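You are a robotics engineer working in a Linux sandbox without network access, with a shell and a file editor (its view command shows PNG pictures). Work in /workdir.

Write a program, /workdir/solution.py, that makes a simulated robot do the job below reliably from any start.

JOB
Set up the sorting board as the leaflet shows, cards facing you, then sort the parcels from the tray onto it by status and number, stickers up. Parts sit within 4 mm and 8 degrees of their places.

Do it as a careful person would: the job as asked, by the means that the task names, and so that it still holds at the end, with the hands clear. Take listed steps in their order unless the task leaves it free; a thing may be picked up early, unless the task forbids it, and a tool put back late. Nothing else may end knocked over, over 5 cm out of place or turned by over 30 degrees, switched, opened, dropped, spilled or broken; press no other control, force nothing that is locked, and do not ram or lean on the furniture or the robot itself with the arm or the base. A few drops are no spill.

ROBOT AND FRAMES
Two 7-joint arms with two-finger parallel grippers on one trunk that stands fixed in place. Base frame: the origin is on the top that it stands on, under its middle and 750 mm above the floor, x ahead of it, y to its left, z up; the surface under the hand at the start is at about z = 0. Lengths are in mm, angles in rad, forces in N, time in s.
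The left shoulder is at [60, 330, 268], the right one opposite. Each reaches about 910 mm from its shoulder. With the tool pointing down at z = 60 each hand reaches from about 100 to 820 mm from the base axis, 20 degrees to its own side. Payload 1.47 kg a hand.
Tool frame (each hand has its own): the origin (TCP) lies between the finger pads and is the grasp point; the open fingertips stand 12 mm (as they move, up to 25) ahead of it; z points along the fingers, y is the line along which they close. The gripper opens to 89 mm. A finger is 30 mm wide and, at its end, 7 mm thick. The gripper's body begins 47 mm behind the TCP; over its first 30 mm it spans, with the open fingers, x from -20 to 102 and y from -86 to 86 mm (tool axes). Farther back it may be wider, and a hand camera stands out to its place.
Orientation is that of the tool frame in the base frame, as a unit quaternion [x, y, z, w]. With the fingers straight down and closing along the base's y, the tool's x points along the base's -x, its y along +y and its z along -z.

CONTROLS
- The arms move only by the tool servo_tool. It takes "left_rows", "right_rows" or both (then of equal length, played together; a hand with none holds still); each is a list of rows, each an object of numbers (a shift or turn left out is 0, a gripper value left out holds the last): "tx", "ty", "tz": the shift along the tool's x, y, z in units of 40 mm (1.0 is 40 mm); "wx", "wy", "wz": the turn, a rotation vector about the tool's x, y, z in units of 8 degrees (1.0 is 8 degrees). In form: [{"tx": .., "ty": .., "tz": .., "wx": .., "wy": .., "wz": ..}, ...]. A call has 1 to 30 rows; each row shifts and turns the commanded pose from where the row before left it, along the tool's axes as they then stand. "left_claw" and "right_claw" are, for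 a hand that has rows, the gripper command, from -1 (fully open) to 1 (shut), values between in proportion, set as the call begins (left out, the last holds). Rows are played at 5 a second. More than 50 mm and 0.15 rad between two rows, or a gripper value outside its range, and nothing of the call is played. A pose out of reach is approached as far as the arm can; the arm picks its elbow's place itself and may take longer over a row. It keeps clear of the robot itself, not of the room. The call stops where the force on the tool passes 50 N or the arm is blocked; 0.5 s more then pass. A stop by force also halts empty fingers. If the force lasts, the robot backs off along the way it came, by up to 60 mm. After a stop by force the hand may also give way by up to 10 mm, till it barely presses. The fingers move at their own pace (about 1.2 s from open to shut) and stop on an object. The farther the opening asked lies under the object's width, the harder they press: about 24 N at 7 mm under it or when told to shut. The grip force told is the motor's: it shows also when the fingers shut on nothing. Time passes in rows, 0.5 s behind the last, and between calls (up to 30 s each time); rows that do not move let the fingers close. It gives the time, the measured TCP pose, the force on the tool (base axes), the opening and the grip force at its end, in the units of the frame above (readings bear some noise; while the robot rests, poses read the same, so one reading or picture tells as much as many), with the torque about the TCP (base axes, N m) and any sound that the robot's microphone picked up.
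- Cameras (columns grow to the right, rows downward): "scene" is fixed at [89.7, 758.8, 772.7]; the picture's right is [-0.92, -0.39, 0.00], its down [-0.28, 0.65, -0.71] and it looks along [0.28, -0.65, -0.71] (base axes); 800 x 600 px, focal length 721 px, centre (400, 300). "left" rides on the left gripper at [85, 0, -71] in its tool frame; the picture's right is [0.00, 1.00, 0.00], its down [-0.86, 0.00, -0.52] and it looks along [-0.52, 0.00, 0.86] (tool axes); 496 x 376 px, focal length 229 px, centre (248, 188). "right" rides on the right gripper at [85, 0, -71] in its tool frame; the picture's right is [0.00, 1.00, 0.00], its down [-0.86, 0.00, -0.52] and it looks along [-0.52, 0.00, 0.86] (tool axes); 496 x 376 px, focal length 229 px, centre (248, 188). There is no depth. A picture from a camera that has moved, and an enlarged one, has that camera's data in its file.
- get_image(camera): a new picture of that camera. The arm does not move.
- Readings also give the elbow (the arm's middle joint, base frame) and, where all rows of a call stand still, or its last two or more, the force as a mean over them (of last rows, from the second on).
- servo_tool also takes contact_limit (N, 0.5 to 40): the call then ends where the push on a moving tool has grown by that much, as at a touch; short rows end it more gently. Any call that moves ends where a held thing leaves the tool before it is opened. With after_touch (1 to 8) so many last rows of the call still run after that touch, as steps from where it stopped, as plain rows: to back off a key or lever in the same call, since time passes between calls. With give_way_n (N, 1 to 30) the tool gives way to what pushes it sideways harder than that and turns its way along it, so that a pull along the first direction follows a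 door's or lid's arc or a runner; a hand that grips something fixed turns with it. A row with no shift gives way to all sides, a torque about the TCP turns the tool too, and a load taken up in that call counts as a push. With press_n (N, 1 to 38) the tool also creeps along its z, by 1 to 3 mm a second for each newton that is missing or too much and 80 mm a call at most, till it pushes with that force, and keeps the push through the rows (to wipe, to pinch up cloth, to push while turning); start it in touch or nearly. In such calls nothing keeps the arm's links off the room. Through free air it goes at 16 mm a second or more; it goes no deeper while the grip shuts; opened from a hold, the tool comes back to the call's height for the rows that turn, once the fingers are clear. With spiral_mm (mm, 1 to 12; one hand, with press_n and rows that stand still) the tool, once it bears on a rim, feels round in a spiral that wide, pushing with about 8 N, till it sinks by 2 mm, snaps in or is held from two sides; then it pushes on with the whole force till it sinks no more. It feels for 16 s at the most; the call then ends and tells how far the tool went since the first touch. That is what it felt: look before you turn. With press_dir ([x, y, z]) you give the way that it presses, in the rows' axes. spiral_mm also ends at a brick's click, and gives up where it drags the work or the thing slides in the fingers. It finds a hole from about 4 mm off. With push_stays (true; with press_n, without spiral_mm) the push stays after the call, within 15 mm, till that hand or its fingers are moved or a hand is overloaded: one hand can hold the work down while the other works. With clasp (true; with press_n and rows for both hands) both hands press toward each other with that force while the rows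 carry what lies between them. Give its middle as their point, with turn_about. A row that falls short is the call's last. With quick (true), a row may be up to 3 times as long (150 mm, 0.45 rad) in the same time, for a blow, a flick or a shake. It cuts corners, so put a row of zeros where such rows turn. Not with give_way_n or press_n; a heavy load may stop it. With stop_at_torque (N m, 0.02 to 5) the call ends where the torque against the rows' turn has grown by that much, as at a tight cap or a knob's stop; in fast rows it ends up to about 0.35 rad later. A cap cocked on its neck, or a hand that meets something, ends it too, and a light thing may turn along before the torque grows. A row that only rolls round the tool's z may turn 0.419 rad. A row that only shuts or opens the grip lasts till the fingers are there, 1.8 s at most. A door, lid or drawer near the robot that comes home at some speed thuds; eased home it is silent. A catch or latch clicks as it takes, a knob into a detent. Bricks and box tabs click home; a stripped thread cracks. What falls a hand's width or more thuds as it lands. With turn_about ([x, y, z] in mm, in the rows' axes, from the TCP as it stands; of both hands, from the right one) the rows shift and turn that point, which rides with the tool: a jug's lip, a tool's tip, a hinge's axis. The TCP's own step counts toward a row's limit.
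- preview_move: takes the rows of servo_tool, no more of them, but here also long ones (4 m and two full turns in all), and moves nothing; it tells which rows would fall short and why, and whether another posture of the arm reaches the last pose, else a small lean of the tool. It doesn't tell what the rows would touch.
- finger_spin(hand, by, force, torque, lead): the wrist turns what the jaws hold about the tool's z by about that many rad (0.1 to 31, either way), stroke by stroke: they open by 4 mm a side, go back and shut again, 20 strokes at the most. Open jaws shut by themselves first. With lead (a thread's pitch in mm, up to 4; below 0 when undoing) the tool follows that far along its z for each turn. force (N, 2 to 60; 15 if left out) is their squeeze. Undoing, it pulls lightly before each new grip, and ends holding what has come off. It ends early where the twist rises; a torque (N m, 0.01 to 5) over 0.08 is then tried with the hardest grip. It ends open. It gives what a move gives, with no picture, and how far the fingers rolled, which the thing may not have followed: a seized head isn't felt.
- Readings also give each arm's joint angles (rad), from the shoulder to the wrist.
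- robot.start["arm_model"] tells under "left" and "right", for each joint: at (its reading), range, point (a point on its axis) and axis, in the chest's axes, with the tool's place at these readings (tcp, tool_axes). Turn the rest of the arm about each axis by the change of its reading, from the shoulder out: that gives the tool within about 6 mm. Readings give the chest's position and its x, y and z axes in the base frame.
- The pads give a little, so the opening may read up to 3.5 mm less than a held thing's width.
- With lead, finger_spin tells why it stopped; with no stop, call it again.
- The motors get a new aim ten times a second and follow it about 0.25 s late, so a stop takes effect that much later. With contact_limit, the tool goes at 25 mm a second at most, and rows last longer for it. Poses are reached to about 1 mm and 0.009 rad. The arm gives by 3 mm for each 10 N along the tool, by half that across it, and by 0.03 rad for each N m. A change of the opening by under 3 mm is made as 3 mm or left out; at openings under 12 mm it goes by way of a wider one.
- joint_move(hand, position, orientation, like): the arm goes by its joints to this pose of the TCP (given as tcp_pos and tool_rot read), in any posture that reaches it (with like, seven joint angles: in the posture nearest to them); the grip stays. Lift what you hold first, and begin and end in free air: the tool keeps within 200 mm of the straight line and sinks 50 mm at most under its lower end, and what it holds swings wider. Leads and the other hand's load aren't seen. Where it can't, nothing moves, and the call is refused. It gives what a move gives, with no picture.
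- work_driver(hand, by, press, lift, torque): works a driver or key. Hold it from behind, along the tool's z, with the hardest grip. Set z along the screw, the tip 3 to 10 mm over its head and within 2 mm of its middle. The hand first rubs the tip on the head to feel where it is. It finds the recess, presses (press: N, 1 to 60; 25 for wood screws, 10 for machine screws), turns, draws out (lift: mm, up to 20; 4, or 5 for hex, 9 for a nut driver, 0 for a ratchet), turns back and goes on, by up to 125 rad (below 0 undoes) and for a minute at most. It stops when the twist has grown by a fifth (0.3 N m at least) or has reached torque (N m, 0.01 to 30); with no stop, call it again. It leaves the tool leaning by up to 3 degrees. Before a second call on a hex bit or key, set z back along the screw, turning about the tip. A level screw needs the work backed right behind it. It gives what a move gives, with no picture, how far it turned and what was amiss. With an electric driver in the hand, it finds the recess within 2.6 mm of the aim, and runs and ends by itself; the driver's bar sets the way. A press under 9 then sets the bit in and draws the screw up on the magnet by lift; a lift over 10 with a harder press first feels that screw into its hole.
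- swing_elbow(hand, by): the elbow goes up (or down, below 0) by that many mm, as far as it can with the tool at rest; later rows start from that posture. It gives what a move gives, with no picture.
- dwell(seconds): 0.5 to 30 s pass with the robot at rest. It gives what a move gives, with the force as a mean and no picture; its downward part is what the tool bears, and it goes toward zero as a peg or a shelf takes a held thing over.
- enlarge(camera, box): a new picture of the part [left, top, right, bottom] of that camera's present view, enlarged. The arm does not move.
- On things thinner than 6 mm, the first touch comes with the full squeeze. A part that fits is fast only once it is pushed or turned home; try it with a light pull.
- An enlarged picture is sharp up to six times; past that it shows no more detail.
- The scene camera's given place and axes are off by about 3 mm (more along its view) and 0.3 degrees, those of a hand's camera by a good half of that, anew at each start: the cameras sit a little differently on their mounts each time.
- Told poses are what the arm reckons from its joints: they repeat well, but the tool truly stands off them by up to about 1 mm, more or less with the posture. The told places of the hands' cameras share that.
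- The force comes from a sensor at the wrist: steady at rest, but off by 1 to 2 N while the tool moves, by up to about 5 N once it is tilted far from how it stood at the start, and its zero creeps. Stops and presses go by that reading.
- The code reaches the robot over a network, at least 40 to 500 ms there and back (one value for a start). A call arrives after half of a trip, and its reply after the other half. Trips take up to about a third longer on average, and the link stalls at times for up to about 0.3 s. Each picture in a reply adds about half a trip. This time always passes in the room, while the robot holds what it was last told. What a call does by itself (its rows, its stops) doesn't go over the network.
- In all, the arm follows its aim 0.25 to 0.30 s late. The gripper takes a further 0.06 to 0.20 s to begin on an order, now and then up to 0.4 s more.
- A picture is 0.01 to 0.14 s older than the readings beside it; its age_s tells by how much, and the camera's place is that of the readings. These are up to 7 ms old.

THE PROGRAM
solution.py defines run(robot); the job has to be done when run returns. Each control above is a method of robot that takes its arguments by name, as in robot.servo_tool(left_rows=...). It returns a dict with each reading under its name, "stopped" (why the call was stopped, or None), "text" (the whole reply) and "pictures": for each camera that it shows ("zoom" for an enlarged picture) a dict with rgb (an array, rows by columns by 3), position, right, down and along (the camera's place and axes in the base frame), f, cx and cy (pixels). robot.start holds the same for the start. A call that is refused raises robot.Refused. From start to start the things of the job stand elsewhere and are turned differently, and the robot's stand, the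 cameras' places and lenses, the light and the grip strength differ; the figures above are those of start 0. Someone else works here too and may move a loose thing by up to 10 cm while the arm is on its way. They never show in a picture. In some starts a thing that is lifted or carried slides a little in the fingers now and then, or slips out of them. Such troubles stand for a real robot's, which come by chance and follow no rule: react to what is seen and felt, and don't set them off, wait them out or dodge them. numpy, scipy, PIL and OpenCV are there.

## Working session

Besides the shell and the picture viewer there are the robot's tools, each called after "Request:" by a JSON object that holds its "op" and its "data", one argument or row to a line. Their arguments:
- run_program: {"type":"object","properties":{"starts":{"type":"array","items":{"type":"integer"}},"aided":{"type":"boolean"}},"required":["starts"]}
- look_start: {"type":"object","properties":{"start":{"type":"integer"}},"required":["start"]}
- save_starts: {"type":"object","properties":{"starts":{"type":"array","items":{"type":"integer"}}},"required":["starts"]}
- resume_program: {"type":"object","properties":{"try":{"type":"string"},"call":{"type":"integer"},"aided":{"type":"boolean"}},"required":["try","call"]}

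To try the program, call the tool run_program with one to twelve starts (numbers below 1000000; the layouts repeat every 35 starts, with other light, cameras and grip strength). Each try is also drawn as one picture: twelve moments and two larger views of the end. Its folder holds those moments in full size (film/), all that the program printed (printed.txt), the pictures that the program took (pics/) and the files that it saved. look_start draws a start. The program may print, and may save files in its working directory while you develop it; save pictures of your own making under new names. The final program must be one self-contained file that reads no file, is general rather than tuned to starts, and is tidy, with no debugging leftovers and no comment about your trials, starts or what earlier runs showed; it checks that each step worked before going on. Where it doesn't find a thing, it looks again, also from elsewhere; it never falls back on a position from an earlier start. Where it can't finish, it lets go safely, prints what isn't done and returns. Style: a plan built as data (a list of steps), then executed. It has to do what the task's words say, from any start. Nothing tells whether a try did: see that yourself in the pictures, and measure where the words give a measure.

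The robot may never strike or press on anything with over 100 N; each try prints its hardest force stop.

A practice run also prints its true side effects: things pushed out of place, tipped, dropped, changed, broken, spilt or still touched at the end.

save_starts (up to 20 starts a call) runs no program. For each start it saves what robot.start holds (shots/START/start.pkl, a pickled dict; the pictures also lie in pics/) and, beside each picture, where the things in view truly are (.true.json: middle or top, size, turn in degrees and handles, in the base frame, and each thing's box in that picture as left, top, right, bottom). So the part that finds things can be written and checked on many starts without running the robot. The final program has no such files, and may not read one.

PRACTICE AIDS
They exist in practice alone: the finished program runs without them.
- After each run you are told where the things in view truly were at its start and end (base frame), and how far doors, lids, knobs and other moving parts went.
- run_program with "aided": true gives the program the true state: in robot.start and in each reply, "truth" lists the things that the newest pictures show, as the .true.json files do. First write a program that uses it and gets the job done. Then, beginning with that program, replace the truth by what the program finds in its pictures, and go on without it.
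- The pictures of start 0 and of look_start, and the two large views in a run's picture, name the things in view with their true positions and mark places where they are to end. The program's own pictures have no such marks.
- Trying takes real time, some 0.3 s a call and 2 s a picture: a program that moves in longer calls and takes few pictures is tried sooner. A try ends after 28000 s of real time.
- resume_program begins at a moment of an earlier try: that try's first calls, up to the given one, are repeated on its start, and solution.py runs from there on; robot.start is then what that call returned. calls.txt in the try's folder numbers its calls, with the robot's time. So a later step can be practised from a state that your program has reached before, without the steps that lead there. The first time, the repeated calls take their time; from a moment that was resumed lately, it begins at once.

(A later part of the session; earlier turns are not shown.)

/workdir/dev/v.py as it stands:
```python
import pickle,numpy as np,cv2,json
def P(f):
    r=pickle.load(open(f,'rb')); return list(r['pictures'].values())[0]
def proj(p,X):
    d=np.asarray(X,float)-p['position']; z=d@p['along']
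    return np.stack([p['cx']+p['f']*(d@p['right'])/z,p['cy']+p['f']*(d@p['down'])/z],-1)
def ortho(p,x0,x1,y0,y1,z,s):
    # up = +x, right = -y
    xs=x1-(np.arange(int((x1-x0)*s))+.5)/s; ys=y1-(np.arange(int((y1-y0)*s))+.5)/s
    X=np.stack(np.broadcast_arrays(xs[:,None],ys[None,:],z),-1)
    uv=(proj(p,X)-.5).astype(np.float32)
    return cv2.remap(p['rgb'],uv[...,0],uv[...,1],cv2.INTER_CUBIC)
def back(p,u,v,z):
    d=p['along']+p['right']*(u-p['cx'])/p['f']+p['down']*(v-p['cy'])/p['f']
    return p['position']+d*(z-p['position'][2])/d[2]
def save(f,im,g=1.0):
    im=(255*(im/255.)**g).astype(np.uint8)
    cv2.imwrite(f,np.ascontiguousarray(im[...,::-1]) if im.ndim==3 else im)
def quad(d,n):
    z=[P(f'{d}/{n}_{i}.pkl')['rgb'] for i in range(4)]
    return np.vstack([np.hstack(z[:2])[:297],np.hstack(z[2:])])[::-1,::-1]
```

```bash
cd /workdir && cat dev/src/30_board.py dev/src/40_parts.py
```

```text
# ---------------------------------------------------------------- the board

PRINT = Marks(Lines.join([Lines.rectangle(*BOX, 10, 9).moved(frame(x, y, MAT_Z)) for x in ROW_X for y in LANE_Y]),
              white_line, 8)
LOOSELY, FLAT_ON_TABLE = (5, 5, 3, 1, 0.5, 0.5), (5, 5, 0.05, 1, 0.01, 0.01)


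def search_board(view):
    """Looks for the printed boxes anywhere and at any heading; None if they aren't there."""
    chart = Chart(view, frame(*view.origin[:2], MAT_Z), 400, 450, 1.0)
    level = cv2.GaussianBlur(np.log(paleness(chart.rgb) + 12), (0, 0), 0.8)
    thin = cv2.morphologyEx(level, cv2.MORPH_TOPHAT, np.ones((6, 6)))
    grey = np.ptp(chart.rgb, axis=2) < 0.4 * chart.rgb.max(2)
    marks = cv2.GaussianBlur(np.clip(thin * grey, 0, 0.25), (0, 0), 2.0)[::3, ::3]
    guesses = []
    for yaw in np.arange(0, 180, 1.5):
        stencil = np.zeros((161, 161), np.float32)
        lines = PRINT.lines.moved(frame(240, 240, yaw=yaw) @ frame(-ROW_X[1]))
        points = np.concatenate([lines.points + at * lines.along for at in range(-5, 6)])
        np.add.at(stencil, tuple(np.round(points[:, :2].T / 3).astype(int)), 1)
        stencil = cv2.GaussianBlur(stencil, (0, 0), 0.6) - cv2.GaussianBlur(stencil, (0, 0), 4)
        _, score, _, (column, row) = cv2.minMaxLoc(cv2.filter2D(marks, -1, stencil / np.linalg.norm(stencil)))
        guesses.append((score, chart.pose_at(3 * row, 3 * column, yaw) @ frame(-ROW_X[1], 0, -MAT_Z)))
    guess = max(guesses, key=lambda guess: guess[0])[1]
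    board, (sighting,) = fit(view, guess, [PRINT], (3.4, 2.5, 1.0), LOOSELY)
    if len(sighting.lines) < 0.4 * len(PRINT.lines):
        return None
    board = upright(at_height(board, 0))
    turned = board @ frame(2 * ROW_X[1], yaw=180)
    return max((board, turned), key=lambda pose: numbering_match(view, pose))


def numbering_match(view, board):
    """How well the boxes read 1, 2, 3 from the card rail on, were the board at this pose."""
    return sum(digit_scores(paleness(Chart(view, board @ frame(x, y, MAT_Z), 24, 18, 1.0).rgb), 17, 29, 4)[row]
               for row, x in enumerate(ROW_X) for y in LANE_Y)


def camera_mount(views, board):
    """How a camera truly sits relative to its told pose, and the board's pose, from several views."""
    board = at_height(board, 0)
    guesses = [board @ frame(x, y) for x, y in product((0, -5, 5), repeat=2)]
    sightings = [best_fit(view, guesses, [PRINT], (3.4, 2.5, 1.0), LOOSELY)[1][0] for view in views]
    if min(len(sighting.lines) for sighting in sightings) < 25:
        raise Trouble("the board isn't where it was")
    slack = np.array([2, 2, 2, 0.3, 0.3, 0.3, 20, 20, 0.3, 5, 0.03, 0.03])

    def errors(change):
        mount, moved = frame(*(change * slack)[:6]), board @ frame(*(change * slack)[6:])
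        return np.concatenate([s.misses(moved, mount) / np.sqrt(len(s.lines)) for s in sightings] + [0.1 * change])

    result = least_squares(errors, np.zeros(12))
    if np.linalg.norm(result.fun[:-12]) > 0.6 * np.sqrt(len(views)):
        raise Trouble("the views of the board don't agree")
    return frame(*(result.x * slack)[:6]), upright(board @ frame(*(result.x * slack)[6:]))


# ---------------------------------------------------------------- the parts

class Part:
    """A thing to put on the board. Its frame lies in the middle of its top, with x along its length.

    spot() gives rough poses from high above, recognise() makes sure of one in an enlarged view,
    pinpoint() measures it from just above, and in_hand() measures it between the fingers.
    """
    symmetries = (0,)

    def corners(self, pose, margin):
        half_x, half_y = self.length / 2 + margin, self.width / 2 + margin
        return apply(pose, list(product((-half_x, half_x), (-half_y, half_y), (0, -self.visible_depth))))

    def distances(self, pose, points):
        """How far points lie outside its outline, seen from above; below 0 inside."""
        return (np.abs(apply(inverse(pose), points)[..., :2]) - (self.length / 2, self.width / 2)).max(-1)


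class Plate(Part):
    """A thin plate that stands in slots and is known by its top edge."""
    width = 5.0
    opening, held_widths, release = 24.0, (2.0, 7.0), 18.0

    @property
    def marks(self):
        return Marks(Lines.rectangle(self.length, self.width, self.length / 24, 1.6), falling(self.level, 0.2), 2.0)

    def spot(self, view):
        chart = Chart(view, frame(*view.origin[:2], RACK_Z + self.height), 380, 260, 0.7)
        level = cv2.morphologyEx(self.level(chart.rgb), cv2.MORPH_OPEN, np.ones((3, 3)))
        return chart.rectangles(level, (0.92 * self.length, 1.1 * self.length), (3, 9), 0.7)

    def fit_top(self, view, pose, marks):
        pose, sightings = fit(view, pose, [marks], ((10, 5), 1.5), (8, 8, 4, 3, 0.01, 0.01))
        whole = (support(sightings) >= 0.6 * marks.lines.per_side()).all()
        return pose if whole and -8 < pose[2, 3] - self.height < RAIL_Z + 4 else None

    def sits(self, error, tolerance):
        """Whether it is down in its slots, in which its top may lean to either side."""
        x, y, z = np.abs(error[:3, 3])
        return x < tolerance + 0.5 and y < 7 and z < self.proud and abs(yaw_of(error)) < 2.5


class Divider(Plate):
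    name = "divider"
    length, height, visible_depth = 278.0, 45.0, 0.0
    leans = (0,)
    lookout, viewpoint = (0, 0), (0, 0)
    nudges, unseated, proud = ((0, 0), (-1.5, 0), (1.5, 0), (0, 2), (0, -2)), 14.0, 2.5

    @staticmethod
    def level(rgb):
        return paleness(rgb)

    def grip(self, pose, lean):
        return frame(53, 0, -9)

    def recognise(self, view, pose):
        return self.fit_top(view, pose, self.marks)

    def follow(self, view, pose, reach, slack):
        pose, sightings = fit(view, pose, [self.marks], ((12, reach), 1.0), slack)
        ahead, behind, left, right = support(sightings)
        return pose if max(ahead, behind) >= 2 and min(left, right) >= 5 else None

    def pinpoint(self, view, pose):
        return self.follow(view, pose, 6, (8, 8, 0.05, 3, 0.02, 0.02))

    def in_hand(self, view, hand, held):
        pose = self.follow(view, hand @ held, 2, (8, 1, 0.01, 0.3, 0.01, 0.01))
        return None if pose is None else at_height(upright(inverse(hand) @ pose), held[2, 3])


class Card(Plate):
    """A lane card; its face looks along its y."""
    length, height, visible_depth = 80.0, 70.0, 70.0
    leans = (0, -10, -20, 10)
    lookout, viewpoint = (0, 50), (0, 130)
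    nudges, unseated, proud = ((0, 0), (0, 0), (2.2, 0), (-2.2, 0), (0, 2), (0, -2), (4, 0), (-4, 0)), 8.0, 6.0

    def __init__(self, colour):
        self.colour, self.name = colour, f"{colour} card"

    def level(self, rgb):
        return tint(rgb, self.colour)

    def grip(self, pose, lean):
        return frame(z=-7, pitch=lean)

    def recognise(self, view, pose):
        if apply(inverse(pose), view.origin)[1] < 0:
            pose = pose @ frame(yaw=180)
        marks = self.marks
        pose = self.fit_top(view, pose, replace(marks, lines=marks.lines[marks.lines.across[:, 1] < 0.5]))
        if pose is None or apply(inverse(pose), view.origin)[1] < 30:
            return None
        return pose if self.shows_face(view, pose) else pose @ frame(yaw=180)

    def shows_face(self, view, pose):
        """Whether the side toward the camera has the coloured border; the back is white."""
        def strength(points):
            return np.median(purity(np.nan_to_num(view.sample(apply(pose, list(points)))), self.colour))
        border = strength(product((-38, 38), [self.width / 2], range(-40, -9, 3)))
        return border > 0.62 * strength(product(range(-35, 36, 5), [0], [0]))

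    def pinpoint(self, view, pose):
        return self.fit_top(view, pose, self.marks)

    def in_hand(self, view, hand, held):
        top = self.marks.lines
        x = apply(held, top.points)[:, 0]
        foot = top[top.across @ held[0, :3] > 0.5].moved(frame(z=-self.height))
        marks = [Marks(top[(x > 20) | (x < -36)], falling(self.level, 0.1), 2), Marks(foot, falling(paleness, 0.1), 2)]
        guesses = [frame(z=-slid) @ hand @ held @ frame(pitch=pitch)
                   for pitch in (0, -9, 9) for slid in range(0, 21, 5)]
        pose, (top, foot) = best_fit(view, guesses, marks, ((6, 1.5), 1.5), (8, 1, 8, 0.3, 4, 0.01))
        return inverse(hand) @ pose if min(*top.lines.per_side(), len(foot.lines)) >= 2 else None


class Parcel(Part):
    """A parcel, known by its sticker; its x points from the sticker to the shipping label."""
    length, width, height, visible_depth = 75.0, 53.0, 48.0, 0.0
    opening, held_widths, release = 64.0, (40.0, 57.0), 8.0
    leans = (0, -10, -20, 7, 14)
    lookout, viewpoint = (-55, 0), (0, 0)
    nudges, unseated = ((0, 0),) * 3, 8.0
    label = Marks(Lines.rectangle(0, 28, 2, 0)[15:30], falling(greyness, 0.15), 2)

    def __init__(self, colour, number):
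        self.colour, self.number, self.name = colour, number, f"{colour} parcel {number}"
        self.panel = Marks(Lines.rectangle(*STICKER, 3, 4.5), panel_edge(colour), 3)
        self.sticker = frame(-17.5)

    @property
    def marks(self):
        return self.panel.moved(self.sticker)

    def grip(self, pose, lean):
        return frame(z=np.clip(33 - pose[2, 3], -8, 0), pitch=lean)

    @staticmethod
    @lru_cache(maxsize=1)
    def stickers(view):
        chart = Chart(view, frame(*view.origin[:2], 46), 380, 260, 0.7)
        level = cv2.morphologyEx(paleness(chart.rgb), cv2.MORPH_OPEN, np.ones((2, 2)))
        return [pose @ frame(yaw=yaw) for pose in chart.rectangles(level, (33, 44), (19, 28), 0.85) for yaw in (-90, 90)]

    def spot(self, view):
        return [sticker @ inverse(self.sticker) for sticker in self.stickers(view) if self.reads_right(view, sticker)]

    def reads_right(self, view, sticker):
        """Whether a sticker at this pose has this parcel's colour and number."""
        rim = Lines.rectangle(STICKER[0] + 2, STICKER[1] + 2, 2, 2)
        border = np.median(np.nan_to_num(view.sample(apply(sticker, rim.points))), axis=0)
        if tint(border, self.colour) < max(0.1 * border.max(), *(tint(border, colour) for colour in HUES)):
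            return False
        ink = -Chart(view, sticker @ frame(-0.5, -13), 11.7, 8.4, 0.3).rgb[..., :2].mean(-1)
        scores = digit_scores(ink, 24, 50, 7)
        return scores.argmax() + 1 == self.number and scores.max() > 0.65

    def fit_sticker(self, view, poses, slack):
        """The pose of the sticker that lies nearest to where it would be at one of these poses."""
        guesses = []
        for sticker in (pose @ self.sticker for pose in poses):
            chart = Chart(view, sticker, 40, 40, 0.4)
            patches = [patch @ frame(yaw=yaw) for yaw in (-90, 90)
                       for patch in chart.rectangles(paleness(chart.rgb), (32, 45), (16, 30), 0.85)]
            guesses += sorted(patches, key=lambda patch: sum(gap(patch, sticker)))[:1] + [sticker]
        sticker, sightings = best_fit(view, guesses, [self.panel], (3, 1.5, 1.0), slack)
        return sticker if (support(sightings) >= 0.5 * self.panel.lines.per_side()).all() else None

    def recognise(self, view, pose):
        sticker = self.fit_sticker(view, [pose], (5, 5, 10, 5, 0.3, 0.3))
        return sticker @ inverse(self.sticker) if sticker is not None and self.reads_right(view, sticker) else None

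    def pinpoint(self, view, pose):
        """Also finds the parcel's middle: sticker and label lie at set distances from its two ends."""
        sticker = self.fit_sticker(view, [pose], (5, 5, 5, 5, 0.3, 0.3))
        if sticker is None or not self.reads_right(view, sticker):
            return None
        edge, sightings = fit(view, sticker @ frame(49.5), [self.label], (8, 1), (5, 0.01, 0.01, 5, 0.01, 0.01))
        if support(sightings).sum() >= 8:
            ahead = (inverse(sticker) @ edge)[0, 3] + LABEL_TO_END
            self.sticker[0, 3] = (STICKER_TO_END - ahead) / 2
        return upright(sticker @ inverse(self.sticker))

    def in_hand(self, view, hand, held):
        """The fingers square the parcel up, which shows how its sticker lies on it."""
        sticker = self.fit_sticker(view, [frame(z=-slid) @ hand @ held for slid in (0, 8, 16)], (5, 3, 5, 5, 5, 0.5))
        if sticker is None:
            return None
        seen = inverse(hand) @ sticker @ inverse(self.sticker)
        pitch = np.degrees(np.arctan2(seen[0, 2], seen[2, 2]))
        held = frame(seen[0, 3], 0, seen[2, 3], pitch=pitch) @ frame(yaw=180 * (seen[1, 1] < 0))
        self.sticker = upright(inverse(hand @ held) @ sticker)
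        return held

    def sits(self, error, tolerance):
        return np.hypot(*error[:2, 3]) < tolerance and abs(error[2, 3]) < 9 and gap(error, frame())[1] < 5
```

```bash
cd /workdir && cat dev/src/50_arm.py
```

```text
# ---------------------------------------------------------------- the arms

# A hand's pose is kept upright: z out of the back of the hand, x toward its camera.
FLIP = frame(roll=180)
CAMERA_IN_HAND = np.array([85.0, 0.0, 71.0])
FULL_OPENING = 89.0
HAND_LENGTH, WRIST_OFFSET = 247.0, 76.0
SWING_Z, REST_Z = 220.0, 360.0


def eye(x, y, z, pitch):
    """The pose of a hand whose camera is at this point."""
    return frame(x, y, z, pitch=pitch) @ frame(*-CAMERA_IN_HAND)


class Arm:
    def __init__(self, robot, side):
        self.robot, self.side, self.state = robot, side, robot.start
        self.sign = 1 if side == "left" else -1
        self.shoulder = np.add(robot.start["chest position"], robot.start["arm_model"][side]["point"][0])
        view = View.of(robot.start["pictures"][side])
        self.camera = replace(view, pose=inverse(self.pose) @ view.pose)
        self.mount = np.eye(4)
        self.rest = frame(350, 450 * self.sign, REST_Z)

    def reading(self, name):
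        return self.state[f"{self.side}_{name}"]

    @property
    def pose(self):
        tool = frame(*self.reading("tcp_pos"))
        tool[:3, :3] = Rotation.from_quat(self.reading("tool_rot")).as_matrix()
        return tool @ FLIP

    def look(self):
        return View.of(self.robot.get_image(camera=self.side)["pictures"][self.side], self.mount)

    def zoom(self, box):
        return View.of(self.robot.enlarge(camera=self.side, box=list(map(int, box)))["pictures"]["zoom"], self.mount)

    def look_at(self, points):
        """The closest view that holds these points, as far as the camera sees them."""
        whole = np.array(self.camera.rgb.shape[1::-1])
        camera = replace(self.camera, pose=self.pose @ self.camera.pose @ self.mount)
        pixels = np.clip(camera.project(points), 0, whole)
        size = np.round(whole * max(1 / 6, *np.ptp(pixels, axis=0) / whole))
        corner = np.clip(np.round((pixels.min(0) + pixels.max(0) - size) / 2), 0, whole - size)
        return self.zoom([*corner, *(corner + size)])

    def panorama(self):
        """The strip between the open fingers, twice enlarged."""
        height, width = self.camera.rgb.shape[:2]
        upper, lower = (self.zoom([width / 4, top, 3 * width / 4, top + height / 2]) for top in (0, height / 2))
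        return replace(upper, rgb=np.vstack([upper.rgb, lower.rgb]))

    def bearing(self, pose):
        x, y, _ = apply(pose, (0, 0, HAND_LENGTH)) - self.shoulder
        return np.degrees(np.arctan2(y, x))

    def twist(self, pose):
        return wrap(yaw_of(pose) - self.bearing(pose))

    def strain(self, pose):
        """By about how many mm a pose lies outside the arm's comfortable range."""
        x, y, z = apply(inverse(pose), self.shoulder)
        stretch = np.hypot(np.hypot(x, y) - WRIST_OFFSET, z - HAND_LENGTH)
        return max(0, stretch - 600, 150 - stretch, 170 - np.hypot(x, y), 2 * (abs(self.twist(pose)) - 150))

    def path(self, goals, step):
        """Poses along straight lines through the goals; the hand turns the way that its wrist allows."""
        poses, start = [], self.pose
        wrist = self.sign * np.degrees(self.reading("joint angles")[6])
        twist = wrist + wrap(self.twist(start) - wrist)
        for goal in goals:
            turn = self.twist(goal) - twist + self.bearing(goal) - self.bearing(start)
            if gap(start, goal)[1] < 30 and abs(twist + wrap(self.twist(goal) - twist)) < 190:
                turn = wrap(turn)
            lean = Rotation.from_matrix((inverse(frame(yaw=turn) @ start) @ goal)[:3, :3]).as_rotvec()
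            shift = goal[:3, 3] - start[:3, 3]
            count = int(max(np.linalg.norm(shift) / step, (abs(turn) + np.degrees(np.linalg.norm(lean))) / 8.4)) + 1
            for share in np.arange(1, count + 1) / count:
                pose = frame(yaw=turn * share) @ start
                pose[:3, :3] = pose[:3, :3] @ Rotation.from_rotvec(lean * share).as_matrix()
                pose[:3, 3] = start[:3, 3] + shift * share
                poses.append(pose)
            start, twist = goal, twist + turn - self.bearing(goal) + self.bearing(start)
        return poses

    def move(self, *goals, step=45.0, settle=1, touch=None, **options):
        """Goes through the goals. With `touch` (N) it ends at such a push, and tells whether it did."""
        poses = [self.pose] + self.path(goals, step) + [goals[-1]] * settle
        rows = []
        for before, after in zip(poses, poses[1:]):
            change = inverse(before @ FLIP) @ after @ FLIP
            values = [*change[:3, 3] / 40, *Rotation.from_matrix(change[:3, :3]).as_rotvec(degrees=True) / 8]
            rows.append(dict(zip(("tx", "ty", "tz", "wx", "wy", "wz"), map(float, values))))
        for first in range(0, len(rows), 30):
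            limit = {} if touch is None else {"contact_limit": touch}
            self.state = self.robot.servo_tool(**{f"{self.side}_rows": rows[first:first + 30]}, **limit, **options)
            stopped = self.state["stopped"]
            if stopped and touch is not None and "as much as was asked" in stopped:
                return True
            if stopped:
                raise Trouble(stopped)
        return False

    def move_exactly(self, goal, within=0.8):
        """Goes to the goal, and makes up for what the arm falls short."""
        for _ in range(3):
            distance, angle = gap(self.pose, goal)
            if distance < within and angle < 0.7 * within:
                return
            self.move(goal)
        if gap(self.pose, goal)[0] > within + 3:
            raise Trouble(f"the {self.side} arm doesn't reach")

    def set_fingers(self, opening):
        claw = 1 - 2 * min(opening, FULL_OPENING) / FULL_OPENING
        self.state = self.robot.servo_tool(**{f"{self.side}_rows": [{"tx": 0.0}], f"{self.side}_claw": claw})

    def rise(self, z, step=45.0):
        if self.pose[2, 3] < z - 3:
            self.move(at_height(self.pose, z), step=step, settle=0)

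    def travel(self, goal, clear_z, step=45.0):
        """Goes to the goal, crossing the table no lower than `clear_z`."""
        self.rise(clear_z)
        self.move(at_height(goal, max(goal[2, 3], clear_z)), step=step, settle=2)
        if goal[2, 3] < clear_z:
            self.move(goal, step=step)

    def swing_to(self, goal):
        """Takes the empty hand to a pose high up, by the joints so that the elbow ends above the arm."""
        self.rise(SWING_Z)
        first, last = self.sign * np.radians([-self.bearing(goal), self.twist(goal)])
        try:
            self.state = self.robot.joint_move(
                hand=self.side, position=goal[:3, 3].tolist(), like=[first, -0.2, 0.0, 2.1, 0.0, 1.2, last],
                orientation=Rotation.from_matrix((goal @ FLIP)[:3, :3]).as_quat().tolist())
        except self.robot.Refused:
            self.travel(goal, goal[2, 3])
```

```bash
cd /workdir && cat dev/src/60_job.py
```

```text
# ---------------------------------------------------------------- the plan

@dataclass(eq=False)
class Step:
    """Put this part at this place, which is the middle of its underside in the board's frame."""
    label: str
    part: Part
    place: np.ndarray


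def make_plan():
    """The leaflet's steps in its order: dividers, cards, then the parcels lane by lane."""
    lanes = list(zip(("yellow", "blue", "green", "red"), (3, 3, 3, 2), LANE_Y))
    plan = [Step(f"divider {index + 1}", Divider(), frame(DIVIDER_X, y, MAT_Z)) for index, y in enumerate(DIVIDER_Y)]
    plan += [Step(f"{colour} card", Card(colour), frame(CARD_X, y, MAT_Z, yaw=90)) for colour, _, y in lanes]
    plan += [Step(f"{colour} parcel {row + 1}", Parcel(colour, row + 1), frame(ROW_X[row], y, MAT_Z))
             for colour, count, y in lanes for row in range(count)]
    return plan


# ---------------------------------------------------------------- carrying it out

SURVEY_Z = 480.0
CLEAR_Z = 105.0
FINGER_REACH = 30.0
SHUT_TIPS = 24.0
AIMED_FOR, ALLOWED = 2.8, 3.6
ATTEMPTS = 5
STATIONS = list(product((410, 560), range(-560, 561, 160)))


class Job:
    def __init__(self, robot, plan):
        self.robot, self.plan = robot, plan
        self.left, self.right = self.arms = Arm(robot, "left"), Arm(robot, "right")
        self.arm = self.left
        self.board = None
        self.placed = {}
        self.last_seen = {}
        self.held = None

    def use(self, arm):
        """Makes this the working arm; the other one gets out of its way."""
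        if arm is not self.arm:
            self.arm.swing_to(self.arm.rest)
            self.arm = arm

    def look_down_on(self, x, y, z=SURVEY_Z):
        views = [eye(x, y, z, pitch) for pitch in (-24, -31, -16, -8)]
        self.arm.swing_to(min(views, key=self.arm.strain))
        return self.arm.panorama()

    def surveys(self, hint):
        """Views of the table from above, from the likeliest place outward."""
        first = np.clip(hint, (400, -560), (560, 560))
        for x, y in [first] + sorted(STATIONS, key=lambda station: np.linalg.norm(station - first)):
            if self.arm.sign * y < -150:
                self.use(self.left if y > 0 else self.right)
            yield self.look_down_on(x, y)

    def board_guesses(self, view):
        """Where the board may be, judging by its print or by a parcel that is on it."""
        yield search_board(view)
        for step, pose in self.placed.items():
            if isinstance(step.part, Parcel):
                yield from (upright(seen @ inverse(pose)) for seen in self.sightings(step.part, view, view.origin))

    def find_board(self):
        for view in self.surveys((400, -60) if self.board is None else self.board[:2, 3]):
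            for guess in self.board_guesses(view):
                if guess is not None and self.track_board(view, guess, span=(200, 330)):
                    return
        raise Trouble("the board isn't to be seen")

    def track_board(self, view, guess, least=18, span=(0, 0)):
        """Brings the board's pose up to date, if a view shows enough of its lines, wide enough apart, near a guess."""
        parts = [step.part.marks.moved(pose, every=2 if isinstance(step.part, Divider) else 4)
                 for step, pose in self.placed.items() if not isinstance(step.part, Card)]
        guesses = [at_height(guess, 0) @ frame(x) for x in (0, -5, 5)]
        board, sightings = best_fit(view, guesses, [PRINT] + parts, (3.0, 1.0), FLAT_ON_TABLE)
        ahead, behind, left, right = support(sightings)
        seen = Lines.join([sighting.lines for sighting in sightings]).points
        if min(ahead + behind, left + right) < least or (np.ptp(seen[:, :2], axis=0) < span).any():
            return False
        self.board = upright(board)
        return True

    def calibrate(self, arm):
        self.use(arm)
        self.find_board()
        views = []
        for z, turn in ((210, 0), (210, 70), (125, 70), (125, 0), (125, -70), (210, -70)):
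            spot = frame(*self.board[:2, 3], z)
            self.use(arm)
            arm.travel(spot @ frame(yaw=arm.bearing(spot) + turn), CLEAR_Z + FINGER_REACH)
            views.append(arm.look())
        mount, self.board = camera_mount(views, self.board)
        arm.mount = arm.mount @ mount

    def clear_arms(self):
        for arm in 2 * sorted(self.arms, key=lambda arm: -arm.sign * arm.pose[1, 3]):
            arm.swing_to(arm.rest)

    def sightings(self, part, view, near):
        """The poses at which a view shows the part, nearest first."""
        for rough in sorted(part.spot(view), key=lambda pose: np.linalg.norm(pose[:2, 3] - near[:2])):
            if all(gap(rough, self.board @ pose)[0] > 15 for step, pose in self.placed.items() if step.part is not part):
                pose = part.recognise(self.arm.look_at(part.corners(rough, 20)), rough)
                if pose is not None:
                    yield pose

    def find(self, part):
        beside_board = np.array([400, self.board[1, 3] + (400 if isinstance(part, Parcel) else -340)])
        for view in self.surveys(self.last_seen.get(part, beside_board)):
            for pose in self.sightings(part, view, self.last_seen.get(part, self.board[:2, 3])):
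                self.last_seen[part] = pose[:2, 3]
                return pose
        raise Trouble(f"no {part.name} is to be seen")

    def choose_grip(self, step, pose):
        """The arm, the hand's pose on the part, and the part's way round that are easiest together."""
        part, options = step.part, []
        for arm, yaw, lean, turn in product(self.arms, (0, 180), part.leans, part.symmetries):
            grip = frame(yaw=yaw) @ part.grip(pose, lean)
            top = frame(z=part.height, yaw=turn)
            hands = [pose @ grip, self.board @ step.place @ top @ grip]
            strain = max(arm.strain(frame(z=z) @ hand) for hand in hands for z in (0, 90))
            twist = max(abs(arm.twist(hand)) for hand in hands)
            options.append((strain + 0.3 * abs(lean) + 0.02 * twist + 2 * (arm is not self.arm), arm, grip, turn))
        return min(options, key=lambda option: option[0])[1:]

    def holds(self, part):
        return part.held_widths[0] < self.arm.reading("gripper_width") < part.held_widths[1]

    def pick(self, part, pose, grip):
        """Takes hold of the part, and tells where it then is."""
        arm = self.arm
        arm.travel(frame(z=60) @ upright(pose) @ grip, CLEAR_Z + FINGER_REACH)
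        pose = part.pinpoint(arm.look_at(part.corners(pose, 20)), pose)
        if pose is None:
            raise Trouble(f"the {part.name} isn't where it was")
        if isinstance(part, Parcel):
            on_board = (np.abs(inverse(self.board) @ pose)[:2, 3] < BOARD_HALF).all()
            part.height = pose[2, 3] - (MAT_Z if on_board else TRAY_Z)
        arm.set_fingers(part.opening)
        arm.move_exactly(frame(z=38) @ pose @ grip, within=1.8)
        if arm.move(pose @ grip, step=5, touch=6) and gap(arm.pose, pose @ grip)[0] > 12:
            if isinstance(part, Parcel):
                self.make_room(part, pose)
            raise Trouble("the fingers met something")
        arm.set_fingers(0)
        if not self.holds(part):
            raise Trouble(f"the fingers missed the {part.name}")
        self.held = inverse(arm.pose) @ pose
        if isinstance(part, Parcel):
            part.opening = arm.reading("gripper_width") + part.release
        return pose

    def make_room(self, part, pose):
        """Slides a parcel, with the fingertips on its top, to where there is room for the fingers."""
        arm, view = self.arm, self.look_down_on(*pose[:2, 3])
        others = [(step.part, self.board @ seat) for step, seat in self.placed.items()]
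        others += [(step.part, seen) for step in self.plan if isinstance(step.part, Parcel) and step.part is not part
                   for seen in step.part.spot(view)]
        outline = Lines.rectangle(part.length, part.width, 10, 0).points
        fingers = grid((-15, 0, 15), (-47, -35, 35, 47))

        def room(points, at):
            return min((other.distances(seen, apply(at, points)).min() for other, seen in others), default=99)

        def merit(shift):
            squeeze = min(room(outline, pose @ frame(*shift * share)) for share in (0.3, 0.6, 1))
            return min(room(fingers, pose @ frame(*shift)), 8) + 2 * min(squeeze, 0) - 0.1 * np.linalg.norm(shift)

        shifts = [apply(frame(yaw=yaw), (length, 0, 0)) for yaw in range(0, 360, 15) for length in range(6, 49, 6)]
        pressing = pose @ frame(z=SHUT_TIPS)
        arm.set_fingers(22)
        arm.travel(pressing @ frame(z=30), CLEAR_Z + FINGER_REACH)
        if abs(self.lower(pressing, 8)) < 6:
            arm.move(arm.pose @ frame(*max(shifts, key=merit)), step=2.5, press_n=6)

    def measure_held(self, part):
        arm = self.arm
        self.last_seen[part] = (arm.pose @ self.held)[:2, 3]
        held = part.in_hand(arm.look_at(part.corners(arm.pose @ self.held, 12)), arm.pose, self.held)
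        if not self.holds(part):
            raise Trouble(f"the {part.name} has left the fingers")
        if held is not None:
            self.held = held

    def lower(self, seat, start):
        """Feels its way down to the hand pose `seat`, from this far above, and tells how far short it stops."""
        arm = self.arm
        if not arm.move(frame(z=start) @ seat, step=5, touch=6):
            arm.move(frame(z=-7) @ seat, step=1.5, touch=4)
        return arm.pose[2, 3] - seat[2, 3]

    def hover(self, part, pose):
        """Carries the held part to above this pose, clear of all that is on the board."""
        self.arm.rise((at_height(self.arm.pose @ self.held, CLEAR_Z + part.height) @ inverse(self.held))[2, 3], step=20)
        self.arm.move(at_height(pose, CLEAR_Z + part.height) @ inverse(self.held), step=20, settle=2)

    def set_down(self, step, turn):
        """Brings the held part home to its place, as the height at which it stops confirms."""
        arm, part = self.arm, step.part

        def seat(x=0.0, y=0.0, z=0.0):
            return self.board @ step.place @ frame(x, y, z + part.height, turn) @ inverse(self.held)

        for x, y in part.nudges:
            for lookout in (seat(*part.lookout), self.board @ frame(60, yaw=yaw_of(inverse(self.board) @ seat()))):
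                self.hover(part, upright(lookout @ self.held))
                if self.track_board(arm.look(), self.board, least=12):
                    break
            else:
                raise Trouble("the board isn't where it was")
            self.hover(part, seat() @ self.held)
            self.measure_held(part)
            arm.move_exactly(seat(x, y, 62), within=1.8)
            if self.lower(seat(x, y), 9 if isinstance(part, Parcel) else 23) < part.unseated:
                break
        else:
            raise Trouble(f"the {part.name} doesn't go down into its place")

    def put_back(self, part, pose):
        self.hover(part, pose)
        self.measure_held(part)
        self.lower(pose @ inverse(self.held), 23)

    def let_go(self, part):
        arm = self.arm
        if arm.reading("gripper_width") < part.held_widths[1]:
            arm.set_fingers(arm.reading("gripper_width") + part.release)
        if self.held is not None:
            self.last_seen[part], self.held = (arm.pose @ self.held)[:2, 3], None
        arm.rise(CLEAR_Z + FINGER_REACH, step=20)
        arm.set_fingers(FULL_OPENING)

    def inspect(self, step, tolerance):
        """Looks whether the step's part sits in its place, to within so many mm."""
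        part, goal = step.part, step.place @ frame(z=step.part.height)
        self.placed.pop(step, None)
        while not self.track_board(self.look_down_on(*(self.board @ goal @ frame(*part.viewpoint))[:2, 3], 400),
                                   self.board):
            before = self.board
            self.find_board()
            if gap(before, self.board)[0] < 3:
                raise Trouble("the board can't be made out")
        pose = part.recognise(self.arm.look_at(part.corners(self.board @ goal, 20)), self.board @ goal)
        if pose is None or not part.sits(inverse(self.board @ goal) @ pose, tolerance):
            return False
        self.placed[step] = inverse(self.board) @ pose
        return True

    def put(self, step):
        part = step.part
        if part in self.last_seen and self.inspect(step, AIMED_FOR):
            return
        pose = self.find(part)
        arm, grip, turn = self.choose_grip(step, pose)
        self.use(arm)
        try:
            pose = self.pick(part, pose, grip)
            self.set_down(step, turn)
        except Trouble:
            if self.held is not None and self.holds(part):
                self.put_back(part, pose)
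            raise
        finally:
            self.let_go(part)
        if not self.inspect(step, AIMED_FOR):
            raise Trouble("it doesn't sit in its place")

    def check(self, step):
        if not self.inspect(step, ALLOWED):
            self.put(step)

    def persist(self, label, action, *arguments):
        """Tries an action till it goes through, and tells whether it did."""
        for _ in range(ATTEMPTS):
            try:
                action(*arguments)
                return True
            except (Trouble, self.robot.Refused) as trouble:
                print(f"{label}: {trouble}")
        return False

    def execute(self):
        agenda = [("making room", self.clear_arms)]
        agenda += [(f"{arm.side} camera", self.calibrate, arm) for arm in self.arms]
        agenda += [(step.label, action, step) for action in (self.put, self.check) for step in self.plan]
        finished = all(self.persist(*item) for item in agenda)
        self.persist("clearing the hands", self.clear_arms)
        undone = [step.label for step in self.plan if step not in self.placed]
        print("Done." if finished else "Not done: " + ", ".join(undone))


def run(robot):
    Job(robot, make_plan()).execute()
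```

```bash
cd /workdir && ls; ls dev; cat dev/lg.sh dev/pr.sh dev/off.py dev/trace.py dev/pics.py; ls runs 2>/dev/null | tail -15
```

```text
__pycache__
dev
pics
runs
shots
solution.py
start0
a.png
b.png
cal1.py
ed.py
held.py
lg.sh
lib0.py
list.py
m0.png
m12.png
m18.png
m6.png
meas1.py
meas2.py
mk.sh
mont.py
off.py
pics.py
pr.sh
r.py
res.py
slides.py
slips.py
src
t1.py
t2.py
t3.py
t_reach.py
t_survey.py
trace.py
v.py
#!/bin/bash
# lg.sh run c0 c1 [grep -v pattern]
awk -v a=$2 -v b=$3 '{split($2,x,"c"); if (x[2]+0>=a && x[2]+0<=b) print}' runs/$1/log.txt | grep -vE "${4:-XXXX}" | sed -E "s/^\[[0-9]+s //; s/ q \[[^]]*\]//; s/  +/ /g; s/'contact_limit'/c/; s/'(left|right)_claw'/claw/; s/\((left|right) hand\): TOUCH.*/TOUCH/; s/-0\.0\b/0/g; s/\.0\b//g" | cut -c1-${W:-170}
#!/bin/bash
for d in $(ls -d runs/$1_start* | sort -V); do echo "== ${d#runs/} $(grep -E 'END' $d/log.txt | cut -c1-52)"; grep -E 'PRINT|CRASH' $d/log.txt | sed -E 's/^\[[0-9]+s (c[0-9]+) (p[0-9]+)\] PRINT/\1 \2/' | cut -c1-${2:-90}; done
import sys,glob,time,pickle,re,json,os; sys.path.insert(0,'/workdir/dev')
from v import save
exec(''.join(open(f).read() for f in sorted(glob.glob('/workdir/dev/src/*.py'))))
np.set_printoptions(suppress=True,precision=2,linewidth=200)
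def S(x): return 'None' if x is None else '<'+' '.join(f'{v:.1f}' for v in [*x[:3,3],*Rotation.from_matrix(x[:3,:3]).as_euler('ZYX',degrees=True)])+'>'
def poses(l): return [frame(*map(float,x.split())) for x in re.findall(r'<([-\d. ]+)>',l)]
class Run:
    def __init__(s,d):
        s.d=d; s.fs=sorted([f for f in glob.glob(f'/workdir/runs/{d}/pics/*.png') if not f.split('/')[-1].startswith('000')],key=lambda f:int(f.split('/')[-1].split('_')[0]))
        s.lines=[l for l in open(f'/workdir/runs/{d}/log.txt') if l[0]=='[']; s.mount={}; s.hand={}; m={'l':np.eye(4),'r':np.eye(4)}; h='l'; hp=None
        for l in s.lines:
            p=s.p(l)
            for q in range(max(s.mount,default=0)+1,p+1): s.mount[q]=m[h]; s.hand[q]=hp
            k=re.search(r'\. [sj] (\w) ',l)
            if k: h=k[1]; hp=poses(l)[0]
            if 'camera_mount' in l and '->' in l: m[h]=poses(l.split('->')[1])[0]
    def p(s,l): return int(re.search(r' p(\d+)\]',l)[1])
    def view(s,p):
        f=s.fs[p-1]; j=json.load(open(f[:-3]+'json')); j['rgb']=cv2.imread(f)[...,::-1]
        return View.of(j,s.mount[p])
    def grep(s,pat): return [(s.p(l),l) for l in s.lines if re.search(pat,l)]
def mont(ims,cols,f='/workdir/dev/a.png',g=.8):
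    ims=[np.clip(i,0,255) for i in ims]; ims+=[ims[0]*0]*(-len(ims)%cols)
    save(f,np.vstack([np.hstack(ims[i:i+cols]) for i in range(0,len(ims),cols)]),g)

# ======== dev harness
import time as _time, traceback as _tb, builtins as _bi
np.set_printoptions(suppress=True,precision=2,linewidth=200)
_log=None; _T=[0,0,0]; _truth={}; _R={}
def L(*a):
    _log.write(f'[{_T[0]:.0f}s c{_T[1]} p{_T[2]}] '+' '.join(S(x) for x in a)+'\n'); _log.flush()
def S(x):
    if isinstance(x,np.ndarray) and x.shape==(4,4):
        return '<'+' '.join(f'{v:.1f}' for v in [*x[:3,3],*Rotation.from_matrix(x[:3,:3]).as_euler('ZYX',degrees=True)])+'>'
    if isinstance(x,Arm): return x.side
    if isinstance(x,Step): return x.label
    if isinstance(x,Part): return x.name
    if isinstance(x,(View,Job)): return ''
    if isinstance(x,Sighting): return str(x.lines.per_side())
    if isinstance(x,(list,tuple)): return '('+', '.join(S(v) for v in x)+')'
    if isinstance(x,float): return f'{x:.2f}'
    return str(x)
def print(*a): L('PRINT',*a)
class _Robot:
    def __init__(s,r): s.r=r; s.start=r.start; s.Refused=r.Refused; s.note(r.start)
    def note(s,rep):
        if 'truth' in rep:
            new={(t['name'],*t['centre'],t.get('yaw'),t.get('tilt'),*t['size']) for t in rep['truth']}
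            for n in sorted(new,key=str):
                if n not in _truth: _truth[n]=1; L('   TRUTH',*[str(v) for v in n])
    def __getattr__(s,n):
        def f(**k):
            t0=_time.time(); s0=_T[0]
            try: rep=getattr(s.r,n)(**k)
            except s.r.Refused as e: L('REFUSED',n,e); raise
            _T[1]+=1; _T[0]=rep.get('t',_T[0]); _T[2]+=bool(rep.get('pictures'))
            a=_R.setdefault(n,[0,0,0]); a[0]+=1; a[1]+=round(_time.time()-t0,2); a[2]+=_T[0]-s0
            if n in('servo_tool','joint_move'):
                h=k.get('hand') or ('left' if 'left_rows' in k else 'right')
                p=frame(*rep[h+'_tcp_pos']); p[:3,:3]=Rotation.from_quat(rep[h+'_tool_rot']).as_matrix()
                L('      .',n[0],h[0],len(k.get(h+'_rows',[])),{a:round(b,2) for a,b in k.items() if isinstance(b,(int,float))} or '',p@FLIP,'F',np.array(rep[h+'_force']),'w',rep[h+'_gripper_width'],'q',np.round([*rep[h+'_joint angles'],*np.round(rep[h+'_elbow'])],1),*[l for l in rep['text'].replace('the force on the tool changed by as much as was asked','TOUCH').split('\n') if not l.startswith(('left_','right_','t:','chest')) and 'joints allow' not in l])
            s.note(rep); rep.pop('truth',None); return rep
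        return f
def _trace(o,n,pre=False):
    f=o[n] if isinstance(o,dict) else getattr(o,n,None)
    if f is None: return
    def g(*a,**k):
        if pre: L('>>',n,*a)
        r=f(*a,**k)
        if not pre: L('  ',n,*(a if n!='fit' else a[1:2]),'->',r)
        return r
    if isinstance(o,dict): o[n]=g
    else: setattr(o,n,g)
for _n in ('search_board','camera_mount'): _trace(globals(),_n)
_fit=fit; _bf=best_fit; _depth=[0]
def fit(*a):
    r=_fit(*a)
    if not _depth[0]: L('   fit',a[1],'->',r)
    return r
def best_fit(*a):
    _depth[0]=1; r=_bf(*a); _depth[0]=0; L('   bfit',a[1][0],'->',r[0],r[1][0],support(r[1])); return r
_mh=Job.measure_held
def _measure_held(self,part):
    b=self.held; _mh(self,part); L('   in_hand',part,b,'->',self.held if self.held is not b else 'NONE')
Job.measure_held=_measure_held
for _n in ('find','choose_grip','pick','lower'): _trace(Job,_n)
for _n in ('put','put_back','check'): _trace(Job,_n,True)
_insp=Job.inspect
def _inspect(self,step,*a,**k):
    r=_insp(self,step,*a,**k); L('   inspect',step,r,inverse(step.place@frame(z=step.part.height))@self.placed[step] if step in self.placed else '','board',self.board,'sticker',getattr(step.part,'sticker','')); return r
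Job.inspect=_inspect
_run=run
def run(robot):
    global _log
    _log=open('log.txt','w'); t=_time.time(); c=_time.process_time()
    try: _run(_Robot(robot))
    except Exception: L('CRASH',_tb.format_exc()); _bi.print(_tb.format_exc()[-600:])
    L('END real',_time.time()-t,'cpu',_time.process_time()-c,_time.strftime('%H:%M:%S',_time.gmtime(t)),{k:np.round(v) for k,v in _R.items()})
import sys,glob,cv2,numpy as np
# usage: pics.py run cols idx... (idx = picture count p in the log)
d=sys.argv[1]; cols=int(sys.argv[2]); fs=[f for f in sorted(glob.glob(f'runs/{d}/pics/*.png'),key=lambda f:int(f.split('/')[-1].split('_')[0])) if not f.split('/')[-1].startswith('000')]
ims=[]
for i in sys.argv[3:]:
    im=cv2.resize(cv2.imread(fs[int(i)-1]),(496,376)); im=(255*(im/255.)**.75).astype(np.uint8); cv2.putText(im,i,(4,18),0,.6,(0,255,255),2); ims.append(im)
ims+=[ims[0]*0]*(-len(ims)%cols)
cv2.imwrite('dev/a.png',np.vstack([np.hstack(ims[i:i+cols]) for i in range(0,len(ims),cols)]))
013_start7
013_start9
014_start29
015_start12
015_start13
015_start14
015_start15
015_start17
015_start18
015_start19
015_start20
015_start21
015_start22
015_start24
015_start7
```

```bash
cd /workdir && W=200 dev/lg.sh 015_start24 0 125 '   \. [sj] |TRUTH (parcel|divider|lane|card)' | head -80; ls runs/015_start24 runs/015_start24/film
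```

```text
c0 p0] TRUTH short divider 271 -475 31 -85 0 5 278 45
c0 p0] TRUTH short divider 274 -508 31 -85 0 5 278 45
c0 p0] TRUTH short divider 276 -542 31 -85 0 5 278 45
c0 p0] TRUTH short divider 279 -576 31 -85 0 5 278 45
c0 p0] TRUTH short divider 282 -610 31 -85 0 5 278 45
c0 p0] TRUTH small parcel 249 249 22 -86 0 53 74 36
c0 p0] TRUTH small parcel 249 93 28 -91 0 49 67 48
c0 p0] TRUTH small parcel 355 249 27 -88 0 51 68 46
c0 p0] TRUTH small parcel 461 171 25 -94 0 52 71 41
c0 p0] TRUTH small parcel 461 327 21 -93 0 48 75 34
c0 p0] TRUTH small parcel 461 93 25 -91 0 50 70 43
c0 p0] TRUTH sorting board 335 -194 16 -92 0 430 320 32
c7 p2] fit <313.7 -194.5 0 178.5 0 0> -> (<313.4 -193.2 3 178.4 0.3 0>, ([32 45 49 55]))
c7 p2] search_board -> <337.4 -193.9 0 -1.6 0 0>
c7 p2] bfit <337.4 -193.9 0 -1.6 0 0> -> <337.4 -193.9 3.1 -1.6 -0.3 0> [45 32 55 49] [45 32 55 49]
c10 p4] fit <311.8 -192.9 0 178.5 0 0> -> (<313.2 -192.8 3 178.4 0.1 0>, ([35 47 54 67]))
c10 p4] search_board -> <337.2 -193.5 0 -1.6 0 0>
c10 p4] bfit <337.2 -193.5 0 -1.6 0 0> -> <337.2 -193.5 3 -1.6 0 0> [47 36 67 54] [47 36 67 54]
c13 p6] fit <317.4 4.7 0 178.5 0 0> -> (<319.2 6.4 3 178.4 0.2 0>, ([22 28 19 37]))
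c13 p6] search_board -> <343.1 5.8 0 -1.6 0 0>
c13 p6] bfit <343.1 5.8 0 -1.6 0 0> -> <343.2 5.7 3 -1.6 0 0> [29 22 36 19] [29 22 36 19]
c31 p12] bfit <343.2 5.7 0 -1.6 0 0> -> <342.2 4 2.3 -1.5 -0.1 0> [19 16 31 25] [19 16 31 25]
c31 p12] bfit <343.2 5.7 0 -1.6 0 0> -> <343.2 8.1 2 -1.5 -0.2 0.1> [30 22 36 36] [30 22 36 36]
c31 p12] bfit <343.2 5.7 0 -1.6 0 0> -> <343.1 8 1.9 -1.5 -0.2 0.2> [24 19 37 30] [24 19 37 30]
c31 p12] bfit <343.2 5.7 0 -1.6 0 0> -> <342 4.2 2.3 -1.5 0.1 0.1> [17 15 29 16] [17 15 29 16]
c31 p12] bfit <343.2 5.7 0 -1.6 0 0> -> <338 3.5 2.3 -1.5 0.3 0> [19 12 25 13] [19 12 25 13]
c31 p12] bfit <343.2 5.7 0 -1.6 0 0> -> <337.9 3.5 1.4 -1.5 0.1 -0.3> [22 12 32 17] [22 12 32 17]
c31 p12] camera_mount (, , , , , ) <343.2 5.7 3 -1.6 0 0> -> (<0 1.5 3.3 0 0 -0.2>, <339.7 6.8 0 -1.5 0 0>)
c36 p14] fit <313.2 -194.4 0 178.5 0 0> -> (<312.3 -193.6 -0.7 178.2 0 -0.2>, ([33 36 36 49]))
c36 p14] search_board -> <336.3 -194.4 0 -1.8 0 0>
c36 p14] bfit <336.3 -194.4 0 -1.8 0 0> -> <336.2 -194.4 -0.6 -1.8 0 0> [36 33 49 36] [36 33 49 36]
c39 p16] fit <317.5 5.2 0 178.5 0 0> -> (<318.8 6.6 0.5 178.2 -0.1 -0.3>, ([24 29 20 35]))
c39 p16] search_board -> <342.8 5.8 0 -1.8 0 0>
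c39 p16] bfit <342.8 5.8 0 -1.8 0 0> -> <342.7 5.8 0 -1.8 0 0> [29 24 35 20] [29 24 35 20]
c42 p18] fit <314.3 -193.5 0 178.5 0 0> -> (<312.4 -193.5 -0.4 178.2 -0.1 -0.1>, ([40 48 51 66]))
c42 p18] search_board -> <336.4 -194.2 0 -1.8 0 0>
c42 p18] bfit <336.4 -194.2 0 -1.8 0 0> -> <336.4 -194.2 -0.4 -1.8 0 0.1> [47 40 66 51] [47 40 66 51]
c45 p20] fit <317.5 6.8 0 178.5 0 0> -> (<319 6.7 0.3 178.1 -0.1 -0.4>, ([17 13 19 28]))
c45 p20] search_board -> None
c48 p22] fit <314.5 -92.8 0 178.5 0 0> -> (<315.9 -93.7 -0.4 178.2 0 -0.1>, ([39 30 46 55]))
c48 p22] search_board -> <339.9 -94.5 0 -1.8 0 0>
c48 p22] bfit <339.9 -94.5 0 -1.8 0 0> -> <339.9 -94.5 -0.4 -1.8 0 0.1> [30 39 55 46] [30 39 55 46]
c66 p28] bfit <339.9 -94.5 0 -1.8 0 0> -> <339.7 -94.2 -0.6 -1.8 0 0.2> [43 44 53 54] [43 44 53 54]
c66 p28] bfit <339.9 -94.5 0 -1.8 0 0> -> <338.7 -93.6 -0.6 -1.9 0 0.1> [45 44 53 54] [45 44 53 54]
c66 p28] bfit <339.9 -94.5 0 -1.8 0 0> -> <338.7 -94.1 -0.6 -1.8 0 0.1> [40 36 48 51] [40 36 48 51]
c66 p28] bfit <339.9 -94.5 0 -1.8 0 0> -> <339.6 -94.5 -0.5 -1.9 0 0.1> [40 40 51 49] [40 40 51 49]
c66 p28] bfit <339.9 -94.5 0 -1.8 0 0> -> <339.6 -95.3 -0.5 -1.8 0 0.2> [35 36 50 46] [35 36 50 46]
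c66 p28] bfit <339.9 -94.5 0 -1.8 0 0> -> <339.6 -94.9 -0.3 -1.8 0 0.2> [37 38 51 47] [37 38 51 47]
c66 p28] camera_mount (, , , , , ) <339.9 -94.5 -0.4 -1.8 0 0> -> (<-0.4 0.5 -0.1 0 0.1 -0.1>, <338.9 -94.6 0 -1.8 0 0>)
c66 p28] >> put divider 1
c71 p31] fit <271.4 -474.6 53 5.1 0 0> -> (<271.2 -474.6 53 5 0 0>, ([ 3 3 24 24]))
c71 p31] find divider -> <271.2 -474.6 53 5 0 0>
c71 p31] choose_grip divider 1 <271.2 -474.6 53 5 0 0> -> (right, <53 0 -9 0 0 0>, 0)
c74 p32] fit <271.2 -474.6 53 5 0 0> -> (<271.8 -475 53 5 0 0>, ([ 3 3 24 24]))
c78 p32] pick divider <271.2 -474.6 53 5 0 0> <53 0 -9 0 0 0> -> <271.8 -475 53 5 0 0>
c79 p32] TRUTH short divider 270 -475 129 -85 0 5 278 45
c80 p32] TRUTH short divider 331 105 126 -92 0 5 278 45
c81 p32] TRUTH short divider 331 104 126 -92 0 5 278 45
c82 p33] bfit <338.9 -94.6 0 -1.8 0 0> -> <338.7 -94.7 -0.4 -1.7 0 0> [21 24 31 24] [21 24 31 24]
c83 p33] TRUTH short divider 331 105 128 -92 0 5 278 45
c84 p34] fit <332.3 105.3 150.8 -1.9 0 -0.1> -> (<337.6 104.5 150.8 -1.9 0 -0.1>, ([ 3 0 10 6]))
c84 p34] in_hand divider <-53.2 0.5 9.7 0 0 -0.1> -> <-47.8 -0.1 9.7 0 0 0>
c85 p34] TRUTH short divider 325 107 98 -92 0 5 278 45
c86 p34] TRUTH short divider 327 106 73 -92 2 5 278 45
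c86 p34] lower <379.8 104.3 49.1 -1.8 0 0> 23 -> 35.30
c87 p34] TRUTH short divider 326 106 128 -92 1 5 278 45
c88 p34] TRUTH short divider 326 106 130 -92 2 5 278 45
c89 p35] bfit <338.7 -94.7 0 -1.7 0 0> -> <338.8 -94.8 -0.3 -1.8 0 0> [20 17 30 23] [20 17 30 23]
c90 p35] TRUTH short divider 326 106 129 -92 1 5 278 45
c91 p36] fit <332 105.9 150.2 -1.6 -0.1 -0.2> -> (<328.6 105.4 150.1 -1.5 -0.1 -0.2>, ([ 3 0 11 10]))
c91 p36] in_hand divider <-47.8 -0.1 9.7 0 0 0> -> <-51.2 -0.7 9.7 0.1 0 0>
c92 p36] TRUTH short divider 328 106 99 -92 1 5 278 45
c93 p36] TRUTH short divider 328 107 73 -92 2 5 278 45
c93 p36] TRUTH small parcel 461 94 25 -91 0 50 70 43
c93 p36] lower <381.9 104.5 49.2 -1.9 0 0> 23 -> 34.87
c94 p36] TRUTH short divider 328 107 129 -92 2 5 278 45
c95 p36] TRUTH short divider 329 106 129 -91 2 5 278 45
c96 p37] TRUTH short divider 329 106 129 -92 2 5 278 45
c96 p37] bfit <338.8 -94.8 0 -1.8 0 0> -> <338.8 -94.9 -0.3 -1.8 0 0> [21 22 32 24] [21 22 32 24]
c98 p38] fit <332.1 105.4 150.2 -1.8 0 0> -> (<336.9 105.8 150.2 -2 0 0>, ([ 3 0 10 8]))
runs/015_start24:
calls.txt
film
film.png
log.txt
pics
printed.txt
solution.py

runs/015_start24/film:
00_0s.png
01_31s.png
02_55s.png
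03_82s.png
04_106s.png
05_137s.png
06_176s.png
07_219s.png
08_277s.png
09_346s.png
10_430s.png
11_528s.png
```

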